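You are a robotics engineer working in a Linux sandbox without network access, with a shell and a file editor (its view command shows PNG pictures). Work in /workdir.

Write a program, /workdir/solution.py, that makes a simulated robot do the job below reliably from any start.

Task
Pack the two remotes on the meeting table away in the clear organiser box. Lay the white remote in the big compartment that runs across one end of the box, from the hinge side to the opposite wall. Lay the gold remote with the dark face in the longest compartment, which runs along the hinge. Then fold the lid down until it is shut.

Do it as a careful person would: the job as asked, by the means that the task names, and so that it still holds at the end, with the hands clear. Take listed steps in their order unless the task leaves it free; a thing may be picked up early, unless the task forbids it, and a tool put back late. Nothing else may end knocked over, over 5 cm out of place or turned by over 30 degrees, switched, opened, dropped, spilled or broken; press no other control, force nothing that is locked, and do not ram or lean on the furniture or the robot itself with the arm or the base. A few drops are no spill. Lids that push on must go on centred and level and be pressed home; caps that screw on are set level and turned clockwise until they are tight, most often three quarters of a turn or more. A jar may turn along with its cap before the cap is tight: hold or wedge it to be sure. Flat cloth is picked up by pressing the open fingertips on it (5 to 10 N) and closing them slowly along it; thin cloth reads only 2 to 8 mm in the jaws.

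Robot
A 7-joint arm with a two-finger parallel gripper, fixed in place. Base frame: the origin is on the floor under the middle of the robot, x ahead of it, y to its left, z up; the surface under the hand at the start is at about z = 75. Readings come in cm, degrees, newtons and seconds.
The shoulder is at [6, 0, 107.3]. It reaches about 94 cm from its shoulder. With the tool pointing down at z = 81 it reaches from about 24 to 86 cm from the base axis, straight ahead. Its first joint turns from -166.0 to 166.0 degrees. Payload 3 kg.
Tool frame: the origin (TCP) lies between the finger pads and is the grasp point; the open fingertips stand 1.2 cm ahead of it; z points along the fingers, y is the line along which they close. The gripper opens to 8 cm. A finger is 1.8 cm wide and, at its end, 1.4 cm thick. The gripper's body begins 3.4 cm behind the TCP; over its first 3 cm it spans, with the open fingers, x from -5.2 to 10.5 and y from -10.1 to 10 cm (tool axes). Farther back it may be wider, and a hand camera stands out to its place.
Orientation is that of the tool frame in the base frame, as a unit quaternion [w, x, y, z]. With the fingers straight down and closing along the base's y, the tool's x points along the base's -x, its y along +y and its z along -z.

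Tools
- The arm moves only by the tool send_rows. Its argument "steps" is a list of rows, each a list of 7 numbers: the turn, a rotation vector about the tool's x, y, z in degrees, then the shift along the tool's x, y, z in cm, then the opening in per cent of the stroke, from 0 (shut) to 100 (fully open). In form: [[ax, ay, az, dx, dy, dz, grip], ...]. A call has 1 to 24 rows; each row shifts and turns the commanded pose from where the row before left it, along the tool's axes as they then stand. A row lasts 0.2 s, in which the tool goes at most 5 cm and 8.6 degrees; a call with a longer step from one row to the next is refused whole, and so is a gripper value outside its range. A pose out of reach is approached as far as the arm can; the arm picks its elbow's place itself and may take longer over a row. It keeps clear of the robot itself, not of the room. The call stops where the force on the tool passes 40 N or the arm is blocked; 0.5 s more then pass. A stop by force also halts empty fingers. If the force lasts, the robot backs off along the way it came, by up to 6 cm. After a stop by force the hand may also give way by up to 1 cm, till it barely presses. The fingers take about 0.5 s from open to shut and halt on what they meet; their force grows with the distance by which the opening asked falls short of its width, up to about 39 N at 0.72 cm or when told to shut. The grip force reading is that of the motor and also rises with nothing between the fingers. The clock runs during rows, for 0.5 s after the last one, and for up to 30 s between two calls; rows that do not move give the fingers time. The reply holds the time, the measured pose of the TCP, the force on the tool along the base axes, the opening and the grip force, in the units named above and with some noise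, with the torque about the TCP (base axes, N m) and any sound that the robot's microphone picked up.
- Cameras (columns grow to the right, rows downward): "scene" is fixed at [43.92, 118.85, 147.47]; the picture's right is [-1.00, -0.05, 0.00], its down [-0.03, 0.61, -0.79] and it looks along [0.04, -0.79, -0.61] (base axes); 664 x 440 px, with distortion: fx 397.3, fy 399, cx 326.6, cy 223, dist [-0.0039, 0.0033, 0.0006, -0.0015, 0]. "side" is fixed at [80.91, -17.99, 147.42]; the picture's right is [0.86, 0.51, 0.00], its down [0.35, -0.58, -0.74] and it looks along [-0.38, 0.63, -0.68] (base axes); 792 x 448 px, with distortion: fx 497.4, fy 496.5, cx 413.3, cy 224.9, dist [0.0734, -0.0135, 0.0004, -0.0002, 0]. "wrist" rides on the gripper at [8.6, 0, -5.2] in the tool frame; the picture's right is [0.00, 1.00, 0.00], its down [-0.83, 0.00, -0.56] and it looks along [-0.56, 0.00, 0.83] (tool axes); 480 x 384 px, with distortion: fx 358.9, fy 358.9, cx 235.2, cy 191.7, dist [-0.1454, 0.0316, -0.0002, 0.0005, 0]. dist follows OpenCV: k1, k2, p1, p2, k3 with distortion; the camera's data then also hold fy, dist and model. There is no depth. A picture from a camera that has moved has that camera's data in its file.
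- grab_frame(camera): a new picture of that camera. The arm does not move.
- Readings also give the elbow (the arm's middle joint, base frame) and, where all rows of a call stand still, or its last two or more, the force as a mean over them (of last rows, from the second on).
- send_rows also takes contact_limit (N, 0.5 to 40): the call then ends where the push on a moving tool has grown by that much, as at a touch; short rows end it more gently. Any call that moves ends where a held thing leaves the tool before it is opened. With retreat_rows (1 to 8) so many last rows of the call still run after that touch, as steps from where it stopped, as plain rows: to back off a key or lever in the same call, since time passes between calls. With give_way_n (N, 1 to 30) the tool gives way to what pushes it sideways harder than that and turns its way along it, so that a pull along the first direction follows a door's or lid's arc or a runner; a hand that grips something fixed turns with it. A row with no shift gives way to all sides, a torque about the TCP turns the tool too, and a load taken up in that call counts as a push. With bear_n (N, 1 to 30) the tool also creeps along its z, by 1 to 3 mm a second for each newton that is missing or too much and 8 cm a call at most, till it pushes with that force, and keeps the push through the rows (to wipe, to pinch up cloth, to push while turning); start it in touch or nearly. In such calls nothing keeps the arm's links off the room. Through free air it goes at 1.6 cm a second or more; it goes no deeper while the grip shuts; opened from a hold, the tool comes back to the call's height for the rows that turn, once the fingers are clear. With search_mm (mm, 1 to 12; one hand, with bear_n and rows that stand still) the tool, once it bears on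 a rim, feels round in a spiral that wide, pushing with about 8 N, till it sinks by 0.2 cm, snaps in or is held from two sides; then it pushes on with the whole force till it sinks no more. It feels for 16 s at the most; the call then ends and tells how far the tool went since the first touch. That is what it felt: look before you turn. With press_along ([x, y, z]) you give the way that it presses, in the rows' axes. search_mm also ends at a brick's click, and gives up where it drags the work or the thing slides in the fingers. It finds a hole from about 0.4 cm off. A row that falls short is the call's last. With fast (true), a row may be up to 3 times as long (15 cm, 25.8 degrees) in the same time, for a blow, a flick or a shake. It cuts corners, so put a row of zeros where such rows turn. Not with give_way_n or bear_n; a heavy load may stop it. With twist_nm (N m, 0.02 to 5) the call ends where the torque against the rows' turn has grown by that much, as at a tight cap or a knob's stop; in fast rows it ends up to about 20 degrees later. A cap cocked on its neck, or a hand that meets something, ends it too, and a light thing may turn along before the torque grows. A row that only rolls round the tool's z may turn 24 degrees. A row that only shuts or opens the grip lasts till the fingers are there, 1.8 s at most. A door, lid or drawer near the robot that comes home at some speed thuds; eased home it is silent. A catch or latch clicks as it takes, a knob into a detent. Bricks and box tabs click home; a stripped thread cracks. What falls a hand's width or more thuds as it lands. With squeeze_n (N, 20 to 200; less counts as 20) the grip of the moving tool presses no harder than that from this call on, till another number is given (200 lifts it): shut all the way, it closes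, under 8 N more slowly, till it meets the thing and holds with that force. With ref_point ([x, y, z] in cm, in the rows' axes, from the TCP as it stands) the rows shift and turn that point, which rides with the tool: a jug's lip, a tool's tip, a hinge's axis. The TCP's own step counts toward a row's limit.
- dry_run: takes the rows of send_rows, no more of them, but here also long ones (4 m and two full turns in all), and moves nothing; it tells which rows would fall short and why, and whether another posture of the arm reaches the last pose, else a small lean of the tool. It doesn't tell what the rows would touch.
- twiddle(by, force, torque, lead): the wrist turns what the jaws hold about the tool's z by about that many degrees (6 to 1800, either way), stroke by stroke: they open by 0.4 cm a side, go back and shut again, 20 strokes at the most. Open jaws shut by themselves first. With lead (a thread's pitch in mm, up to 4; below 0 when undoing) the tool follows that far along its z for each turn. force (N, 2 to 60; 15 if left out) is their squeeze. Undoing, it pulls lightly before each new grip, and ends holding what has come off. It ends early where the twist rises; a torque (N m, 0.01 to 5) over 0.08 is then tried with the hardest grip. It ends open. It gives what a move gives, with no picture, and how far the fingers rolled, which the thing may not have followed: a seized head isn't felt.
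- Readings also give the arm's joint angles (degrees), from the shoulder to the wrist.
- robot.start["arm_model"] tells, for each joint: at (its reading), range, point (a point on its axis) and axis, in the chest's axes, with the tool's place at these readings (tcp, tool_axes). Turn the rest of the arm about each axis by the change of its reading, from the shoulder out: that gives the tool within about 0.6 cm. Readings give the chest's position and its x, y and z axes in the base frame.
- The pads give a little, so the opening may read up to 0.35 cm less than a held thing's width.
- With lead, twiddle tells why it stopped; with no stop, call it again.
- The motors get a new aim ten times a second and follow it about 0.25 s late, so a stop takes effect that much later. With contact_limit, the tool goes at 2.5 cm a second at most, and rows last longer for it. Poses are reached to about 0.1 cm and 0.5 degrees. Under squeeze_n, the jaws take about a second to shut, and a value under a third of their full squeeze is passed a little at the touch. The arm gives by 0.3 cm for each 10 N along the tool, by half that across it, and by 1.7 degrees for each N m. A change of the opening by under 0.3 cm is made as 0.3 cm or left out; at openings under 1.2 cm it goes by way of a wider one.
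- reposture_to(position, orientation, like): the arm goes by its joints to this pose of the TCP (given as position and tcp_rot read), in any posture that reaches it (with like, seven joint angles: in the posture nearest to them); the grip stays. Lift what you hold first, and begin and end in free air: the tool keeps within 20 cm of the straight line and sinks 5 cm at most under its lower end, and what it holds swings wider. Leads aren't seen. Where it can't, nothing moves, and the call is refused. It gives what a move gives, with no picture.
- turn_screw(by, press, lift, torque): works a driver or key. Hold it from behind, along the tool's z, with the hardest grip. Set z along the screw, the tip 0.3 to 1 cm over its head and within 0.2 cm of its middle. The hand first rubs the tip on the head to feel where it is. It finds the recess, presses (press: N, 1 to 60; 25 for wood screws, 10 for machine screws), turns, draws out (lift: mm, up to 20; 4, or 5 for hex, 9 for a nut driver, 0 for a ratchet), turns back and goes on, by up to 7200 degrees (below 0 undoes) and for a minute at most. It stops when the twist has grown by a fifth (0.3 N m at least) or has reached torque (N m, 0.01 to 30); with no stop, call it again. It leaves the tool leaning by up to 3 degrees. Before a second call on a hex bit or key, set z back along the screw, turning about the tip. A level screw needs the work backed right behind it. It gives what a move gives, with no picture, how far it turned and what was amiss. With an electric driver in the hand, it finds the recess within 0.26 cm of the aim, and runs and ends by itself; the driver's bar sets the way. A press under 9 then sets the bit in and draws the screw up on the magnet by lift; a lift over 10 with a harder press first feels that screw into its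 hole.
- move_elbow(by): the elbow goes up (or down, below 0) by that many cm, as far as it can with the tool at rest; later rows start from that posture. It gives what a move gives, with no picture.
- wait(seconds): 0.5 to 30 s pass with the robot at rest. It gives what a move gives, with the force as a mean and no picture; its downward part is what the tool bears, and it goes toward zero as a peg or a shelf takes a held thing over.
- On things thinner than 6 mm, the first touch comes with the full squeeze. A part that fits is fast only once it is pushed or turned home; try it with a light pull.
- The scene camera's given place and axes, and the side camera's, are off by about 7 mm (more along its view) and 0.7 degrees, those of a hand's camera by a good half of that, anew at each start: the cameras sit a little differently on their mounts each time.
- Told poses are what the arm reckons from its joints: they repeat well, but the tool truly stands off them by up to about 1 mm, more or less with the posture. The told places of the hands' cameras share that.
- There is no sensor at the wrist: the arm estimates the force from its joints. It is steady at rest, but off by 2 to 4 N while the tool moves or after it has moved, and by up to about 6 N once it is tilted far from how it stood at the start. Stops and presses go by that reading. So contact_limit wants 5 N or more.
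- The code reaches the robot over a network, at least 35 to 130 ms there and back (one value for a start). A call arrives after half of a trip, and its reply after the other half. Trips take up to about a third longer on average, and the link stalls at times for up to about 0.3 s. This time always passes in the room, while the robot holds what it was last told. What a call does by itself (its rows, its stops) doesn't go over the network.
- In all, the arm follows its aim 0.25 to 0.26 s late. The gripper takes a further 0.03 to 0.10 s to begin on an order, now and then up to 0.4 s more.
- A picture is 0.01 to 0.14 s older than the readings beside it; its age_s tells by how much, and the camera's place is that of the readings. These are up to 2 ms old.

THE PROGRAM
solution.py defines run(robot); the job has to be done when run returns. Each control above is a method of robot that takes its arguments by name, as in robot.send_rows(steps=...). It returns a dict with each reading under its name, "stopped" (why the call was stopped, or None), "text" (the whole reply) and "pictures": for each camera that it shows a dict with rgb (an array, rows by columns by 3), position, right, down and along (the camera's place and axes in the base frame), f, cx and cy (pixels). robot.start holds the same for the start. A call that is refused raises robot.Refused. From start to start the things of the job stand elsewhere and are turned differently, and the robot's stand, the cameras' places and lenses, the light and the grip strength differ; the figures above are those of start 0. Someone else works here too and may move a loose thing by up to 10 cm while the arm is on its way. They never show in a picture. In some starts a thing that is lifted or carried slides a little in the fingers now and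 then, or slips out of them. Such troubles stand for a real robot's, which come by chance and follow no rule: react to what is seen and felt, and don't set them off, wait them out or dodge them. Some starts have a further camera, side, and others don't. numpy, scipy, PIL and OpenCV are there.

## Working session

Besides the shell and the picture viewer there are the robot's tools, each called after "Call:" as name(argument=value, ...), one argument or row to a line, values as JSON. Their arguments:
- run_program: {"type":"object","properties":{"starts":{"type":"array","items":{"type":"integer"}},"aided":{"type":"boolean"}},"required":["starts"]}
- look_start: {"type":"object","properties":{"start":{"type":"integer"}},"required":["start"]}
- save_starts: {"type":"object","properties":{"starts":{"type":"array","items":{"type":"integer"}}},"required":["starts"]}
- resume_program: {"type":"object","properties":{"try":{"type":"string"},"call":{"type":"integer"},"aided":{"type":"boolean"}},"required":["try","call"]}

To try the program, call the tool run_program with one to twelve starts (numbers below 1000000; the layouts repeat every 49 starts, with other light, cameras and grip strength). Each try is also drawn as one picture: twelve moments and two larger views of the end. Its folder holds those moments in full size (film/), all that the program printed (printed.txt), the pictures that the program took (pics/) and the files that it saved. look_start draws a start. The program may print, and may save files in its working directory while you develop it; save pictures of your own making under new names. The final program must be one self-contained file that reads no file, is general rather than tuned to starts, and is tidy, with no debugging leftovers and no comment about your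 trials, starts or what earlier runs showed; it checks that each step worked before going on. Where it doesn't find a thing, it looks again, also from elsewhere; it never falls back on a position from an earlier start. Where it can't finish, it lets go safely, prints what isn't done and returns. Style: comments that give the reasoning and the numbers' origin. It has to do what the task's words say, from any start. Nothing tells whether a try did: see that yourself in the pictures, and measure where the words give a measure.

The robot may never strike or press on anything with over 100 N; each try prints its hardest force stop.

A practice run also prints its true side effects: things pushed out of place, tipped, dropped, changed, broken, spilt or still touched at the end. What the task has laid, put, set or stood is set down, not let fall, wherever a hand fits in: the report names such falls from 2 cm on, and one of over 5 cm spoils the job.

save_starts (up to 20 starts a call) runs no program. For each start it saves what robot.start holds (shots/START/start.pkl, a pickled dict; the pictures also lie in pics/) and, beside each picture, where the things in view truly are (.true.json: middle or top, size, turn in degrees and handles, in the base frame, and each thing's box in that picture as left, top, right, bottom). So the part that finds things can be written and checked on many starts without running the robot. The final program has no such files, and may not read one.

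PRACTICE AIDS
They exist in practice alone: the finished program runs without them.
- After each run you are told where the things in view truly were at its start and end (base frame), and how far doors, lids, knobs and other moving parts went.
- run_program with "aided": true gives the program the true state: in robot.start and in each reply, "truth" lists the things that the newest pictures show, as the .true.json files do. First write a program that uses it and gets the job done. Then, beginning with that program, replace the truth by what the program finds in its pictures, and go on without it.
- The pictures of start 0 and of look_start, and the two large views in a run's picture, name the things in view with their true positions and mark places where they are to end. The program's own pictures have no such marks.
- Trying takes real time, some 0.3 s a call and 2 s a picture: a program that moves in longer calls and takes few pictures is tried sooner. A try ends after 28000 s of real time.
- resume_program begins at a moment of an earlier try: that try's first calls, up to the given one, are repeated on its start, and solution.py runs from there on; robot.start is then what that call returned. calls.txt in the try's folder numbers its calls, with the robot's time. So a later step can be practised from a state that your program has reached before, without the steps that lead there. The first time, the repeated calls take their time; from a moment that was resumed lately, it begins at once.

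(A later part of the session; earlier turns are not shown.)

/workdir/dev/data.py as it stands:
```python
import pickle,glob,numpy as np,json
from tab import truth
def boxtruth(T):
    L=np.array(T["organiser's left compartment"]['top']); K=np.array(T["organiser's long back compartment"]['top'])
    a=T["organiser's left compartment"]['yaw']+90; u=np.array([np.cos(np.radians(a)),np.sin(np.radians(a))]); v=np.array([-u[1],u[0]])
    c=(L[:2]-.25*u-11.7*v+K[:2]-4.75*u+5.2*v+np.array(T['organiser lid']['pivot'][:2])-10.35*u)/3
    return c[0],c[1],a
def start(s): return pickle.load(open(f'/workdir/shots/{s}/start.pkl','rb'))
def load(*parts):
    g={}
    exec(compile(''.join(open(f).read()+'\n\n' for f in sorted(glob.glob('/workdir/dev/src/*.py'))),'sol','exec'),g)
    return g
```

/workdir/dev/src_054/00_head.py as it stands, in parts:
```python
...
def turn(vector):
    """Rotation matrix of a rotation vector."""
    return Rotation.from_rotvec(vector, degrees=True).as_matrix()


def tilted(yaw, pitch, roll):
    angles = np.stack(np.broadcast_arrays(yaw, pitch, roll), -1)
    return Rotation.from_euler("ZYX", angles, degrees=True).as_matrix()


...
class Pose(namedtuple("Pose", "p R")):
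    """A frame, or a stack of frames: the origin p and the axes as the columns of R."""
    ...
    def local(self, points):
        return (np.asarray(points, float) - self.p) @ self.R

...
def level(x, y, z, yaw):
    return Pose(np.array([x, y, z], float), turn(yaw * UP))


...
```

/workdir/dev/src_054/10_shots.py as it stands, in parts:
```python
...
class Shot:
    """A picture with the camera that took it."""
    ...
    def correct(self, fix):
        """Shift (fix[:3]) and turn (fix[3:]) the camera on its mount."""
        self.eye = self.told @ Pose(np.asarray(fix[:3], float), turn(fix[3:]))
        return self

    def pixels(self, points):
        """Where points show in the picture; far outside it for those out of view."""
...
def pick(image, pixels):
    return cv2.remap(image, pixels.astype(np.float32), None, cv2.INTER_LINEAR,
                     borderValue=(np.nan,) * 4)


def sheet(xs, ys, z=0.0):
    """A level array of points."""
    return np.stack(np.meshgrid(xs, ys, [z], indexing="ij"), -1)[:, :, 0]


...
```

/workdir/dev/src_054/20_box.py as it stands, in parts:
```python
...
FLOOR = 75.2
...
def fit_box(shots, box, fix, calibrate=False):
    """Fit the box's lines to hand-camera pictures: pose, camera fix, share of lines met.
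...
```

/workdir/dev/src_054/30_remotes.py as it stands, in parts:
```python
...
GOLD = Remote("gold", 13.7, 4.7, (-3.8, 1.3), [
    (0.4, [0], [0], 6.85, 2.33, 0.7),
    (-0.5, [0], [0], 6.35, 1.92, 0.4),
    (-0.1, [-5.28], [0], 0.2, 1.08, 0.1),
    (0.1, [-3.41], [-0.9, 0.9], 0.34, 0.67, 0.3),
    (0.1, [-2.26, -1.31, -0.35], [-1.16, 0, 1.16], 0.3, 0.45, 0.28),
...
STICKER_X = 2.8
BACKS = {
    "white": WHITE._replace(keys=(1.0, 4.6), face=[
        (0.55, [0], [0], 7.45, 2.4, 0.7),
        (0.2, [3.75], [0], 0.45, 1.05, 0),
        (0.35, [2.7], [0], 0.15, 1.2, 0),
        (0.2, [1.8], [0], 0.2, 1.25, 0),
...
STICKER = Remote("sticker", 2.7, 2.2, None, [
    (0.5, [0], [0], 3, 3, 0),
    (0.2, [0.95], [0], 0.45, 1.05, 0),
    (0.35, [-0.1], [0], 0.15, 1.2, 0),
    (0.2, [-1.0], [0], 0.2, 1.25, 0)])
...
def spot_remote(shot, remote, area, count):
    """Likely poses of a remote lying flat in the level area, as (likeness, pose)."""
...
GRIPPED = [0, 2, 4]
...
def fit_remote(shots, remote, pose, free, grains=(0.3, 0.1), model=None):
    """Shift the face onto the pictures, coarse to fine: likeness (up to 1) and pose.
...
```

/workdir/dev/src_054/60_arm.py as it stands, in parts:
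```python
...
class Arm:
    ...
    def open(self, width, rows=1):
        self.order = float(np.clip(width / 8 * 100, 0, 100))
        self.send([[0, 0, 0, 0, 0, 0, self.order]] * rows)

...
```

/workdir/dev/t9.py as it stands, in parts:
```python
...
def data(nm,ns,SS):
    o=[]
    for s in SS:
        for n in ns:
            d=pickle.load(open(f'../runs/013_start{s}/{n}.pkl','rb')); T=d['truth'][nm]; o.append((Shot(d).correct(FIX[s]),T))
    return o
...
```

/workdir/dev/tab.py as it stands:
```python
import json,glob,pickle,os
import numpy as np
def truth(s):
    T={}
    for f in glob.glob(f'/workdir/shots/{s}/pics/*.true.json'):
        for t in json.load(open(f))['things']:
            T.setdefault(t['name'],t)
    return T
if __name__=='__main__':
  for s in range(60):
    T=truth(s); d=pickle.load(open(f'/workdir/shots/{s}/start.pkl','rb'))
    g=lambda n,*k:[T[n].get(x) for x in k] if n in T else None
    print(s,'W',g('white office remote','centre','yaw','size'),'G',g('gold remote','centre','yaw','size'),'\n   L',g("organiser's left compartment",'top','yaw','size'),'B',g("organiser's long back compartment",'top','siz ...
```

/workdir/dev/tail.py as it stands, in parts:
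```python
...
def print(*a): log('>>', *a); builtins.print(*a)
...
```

View /workdir/dev/m1.png

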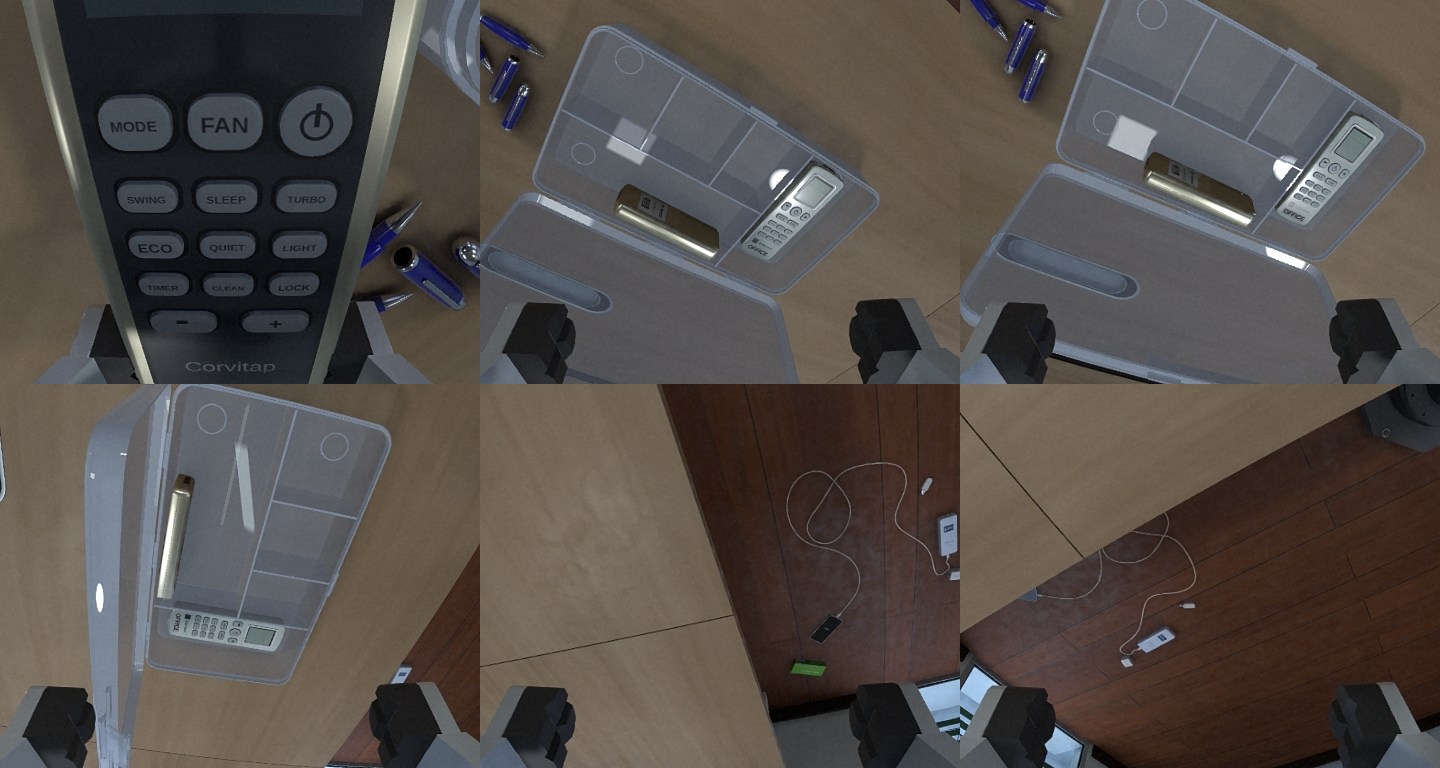

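```bash
cd /workdir/dev; export OMP_NUM_THREADS=1 OPENBLAS_NUM_THREADS=1; cat > t63.py <<'P'
import data,json,numpy as np,cv2,sys,time
g=data.load(); globals().update(g)
np.set_printoptions(precision=2,suppress=True,linewidth=200)
def rd(f):
    d=json.load(open(f+'.json')); d['rgb']=cv2.imread(f+'.png')[...,::-1]; return Shot(d)
R='../runs/061_start222/pics/'; box=level(53.48,31.0,0,0)
box,fix,met=fit_box([rd(R+f+'_wrist') for f in ('006','008','012')],box,np.zeros(6),True); print(box.p,box.yaw,fix,met)
print('truth',box.local([61.8,30.3,77.5]))
rem=GOLD; tiles=[]
for f in ('166','171','174'):
    s=rd(R+f+'_wrist').correct(fix)
    xs,ys=np.array([58,26.])[:,None]+np.arange(-26,26,.2)
    for side in (rem,BACKS[rem.name]):
        for l0,guess in spot_remote(s,side,sheet(xs,ys,FLOOR+rem.width/2),2):
            roll=-90*np.sign(guess.local(s.eye.p)[1])
            l,p=fit_remote([s],side,guess@Pose(np.zeros(3),turn([roll,0,0])),GRIPPED,(0.5,0.3,0.15))
            st=fit_remote([s],STICKER,p@level(STICKER_X,0,0,0),[0,1],[0.15])[0]
            print(f,'face' if side is rem else 'back',round(l0,2),box.local(guess.p),round(guess.yaw),'->',round(l,2),box.local(p.p),round(p.yaw),'sticker',round(st,2))
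    T=Pose(np.array([60.9,30.25,77.55]),tilted(-87,0,90))
    pts=T(sheet(np.arange(-9,9,.04),np.arange(-4,4,.04)))
    im=pick(s.picture['rgb'].astype(np.float32),s.pixels(pts)); tiles.append(np.nan_to_num(im).transpose(1,0,2)[...,::-1])
    print(' at truth',fit_remote([s],BACKS['gold'],T,GRIPPED,(.3,.15))[0],fit_remote([s],STICKER,T@level(STICKER_X,0,0,0),[0,1],[0.15])[0], T.R[:,2])
cv2.imwrite('m1.png',np.clip(np.hstack(tiles)*1.5,0,255))
P
python3 t63.py
```

```text
[53.62 30.95  0.  ] 0.5058927237987878 [-0.    0.12  0.66 -0.3   0.11  0.26] 0.9704861111111112
truth [ 8.17 -0.73 77.5 ]
166 face 0.39 [-1.84  7.11 77.55] -180 -> 0.26 [-1.68  6.84 77.55] 180 sticker 0.16
166 face 0.39 [ -1.77 -15.08  77.55] -180 -> 0.11 [ -1.43 -14.95  77.55] -178 sticker 0.22
166 face 0.37 [-1.61  7.17 77.55] 0 -> 0.24 [-1.17  6.85 77.55] 1 sticker 0.29
166 face 0.36 [ -1.21 -15.07  77.55] 1 -> 0.1 [ -1.36 -15.    77.55] 1 sticker 0.2
166 back 0.57 [-0.74 11.36 77.55] 180 -> 0.34 [-0.68 12.08 77.55] 179 sticker 0.2
166 back 0.56 [-0.68 11.37 77.55] 0 -> 0.18 [-0.49 11.67 77.55] 6 sticker 0.11
166 back 0.44 [ 8.83 -0.11 77.55] -91 -> 0.3 [ 8.9  -0.32 77.55] -90 sticker 0.11
166 back 0.44 [ 8.81  0.13 77.55] 90 -> 0.32 [ 8.9  -0.27 77.55] 90 sticker 0.26
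 at truth 0.2716719 0.78995323 [-1.   -0.05  0.  ]
171 face 0.32 [-2.23  7.02 77.55] -179 -> 0.25 [-2.24  6.75 77.55] -180 sticker 0.03
171 face 0.32 [-2.12  7.07 77.55] 0 -> 0.28 [-2.03  6.72 77.55] 1 sticker 0.18
171 face 0.3 [-6.64  8.5  77.55] 90 -> 0.04 [-6.75  8.7  77.55] 90 sticker -0.06
171 face 0.18 [-6.6   8.58 77.55] -89 -> 0.03 [-6.74  8.5  77.55] -89 sticker -0.22
171 back 0.57 [-0.7  11.26 77.55] 0 -> 0.42 [-0.56 11.92 77.55] -1 sticker -0.08
171 back 0.56 [-0.72 11.25 77.55] -180 -> 0.41 [-0.69 11.92 77.55] 179 sticker 0.36
171 back 0.47 [ 2.5  11.23 77.55] 0 -> 0.27 [ 2.53 11.83 77.55] -1 sticker 0.3
171 back 0.42 [ 2.46 11.21 77.55] -180 -> 0.27 [ 2.37 11.83 77.55] 179 sticker 0.32
 at truth 0.17497802 0.7616395 [-1.   -0.05  0.  ]
174 face 0.4 [-8.16 -9.71 77.55] 91 -> 0.22 [-8.49 -9.76 77.55] 90 sticker 0.26
174 face 0.38 [-8.14 -9.65 77.55] -89 -> 0.23 [-8.48 -9.89 77.55] -90 sticker 0.3
174 face 0.31 [ -3.59 -14.23  77.55] 0 -> 0.17 [ -3.14 -14.31  77.55] 3 sticker 0.3
174 face 0.29 [ -3.83 -14.29  77.55] -180 -> 0.16 [ -3.2  -14.44  77.55] -178 sticker 0.24
174 back 0.52 [-0.5  11.25 77.55] 0 -> 0.23 [-0.53 10.92 77.55] 3 sticker 0.34
174 back 0.51 [-0.53 11.23 77.55] 180 -> 0.23 [-0.69 10.78 77.55] -180 sticker 0.34
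174 back 0.46 [ 2.57 11.19 77.55] -1 -> 0.23 [ 2.55 11.05 77.55] -4 sticker 0.44
174 back 0.43 [ 2.44 11.17 77.55] 179 -> 0.19 [ 2.37 10.96 77.55] 176 sticker 0.37
 at truth 0.11767411 0.023449957 [-1.   -0.05  0.  ][ WARN:0@12.247] global loadsave.cpp:1063 imwrite_ Unsupported depth image for selected encoder is fallbacked to CV_8U.
```

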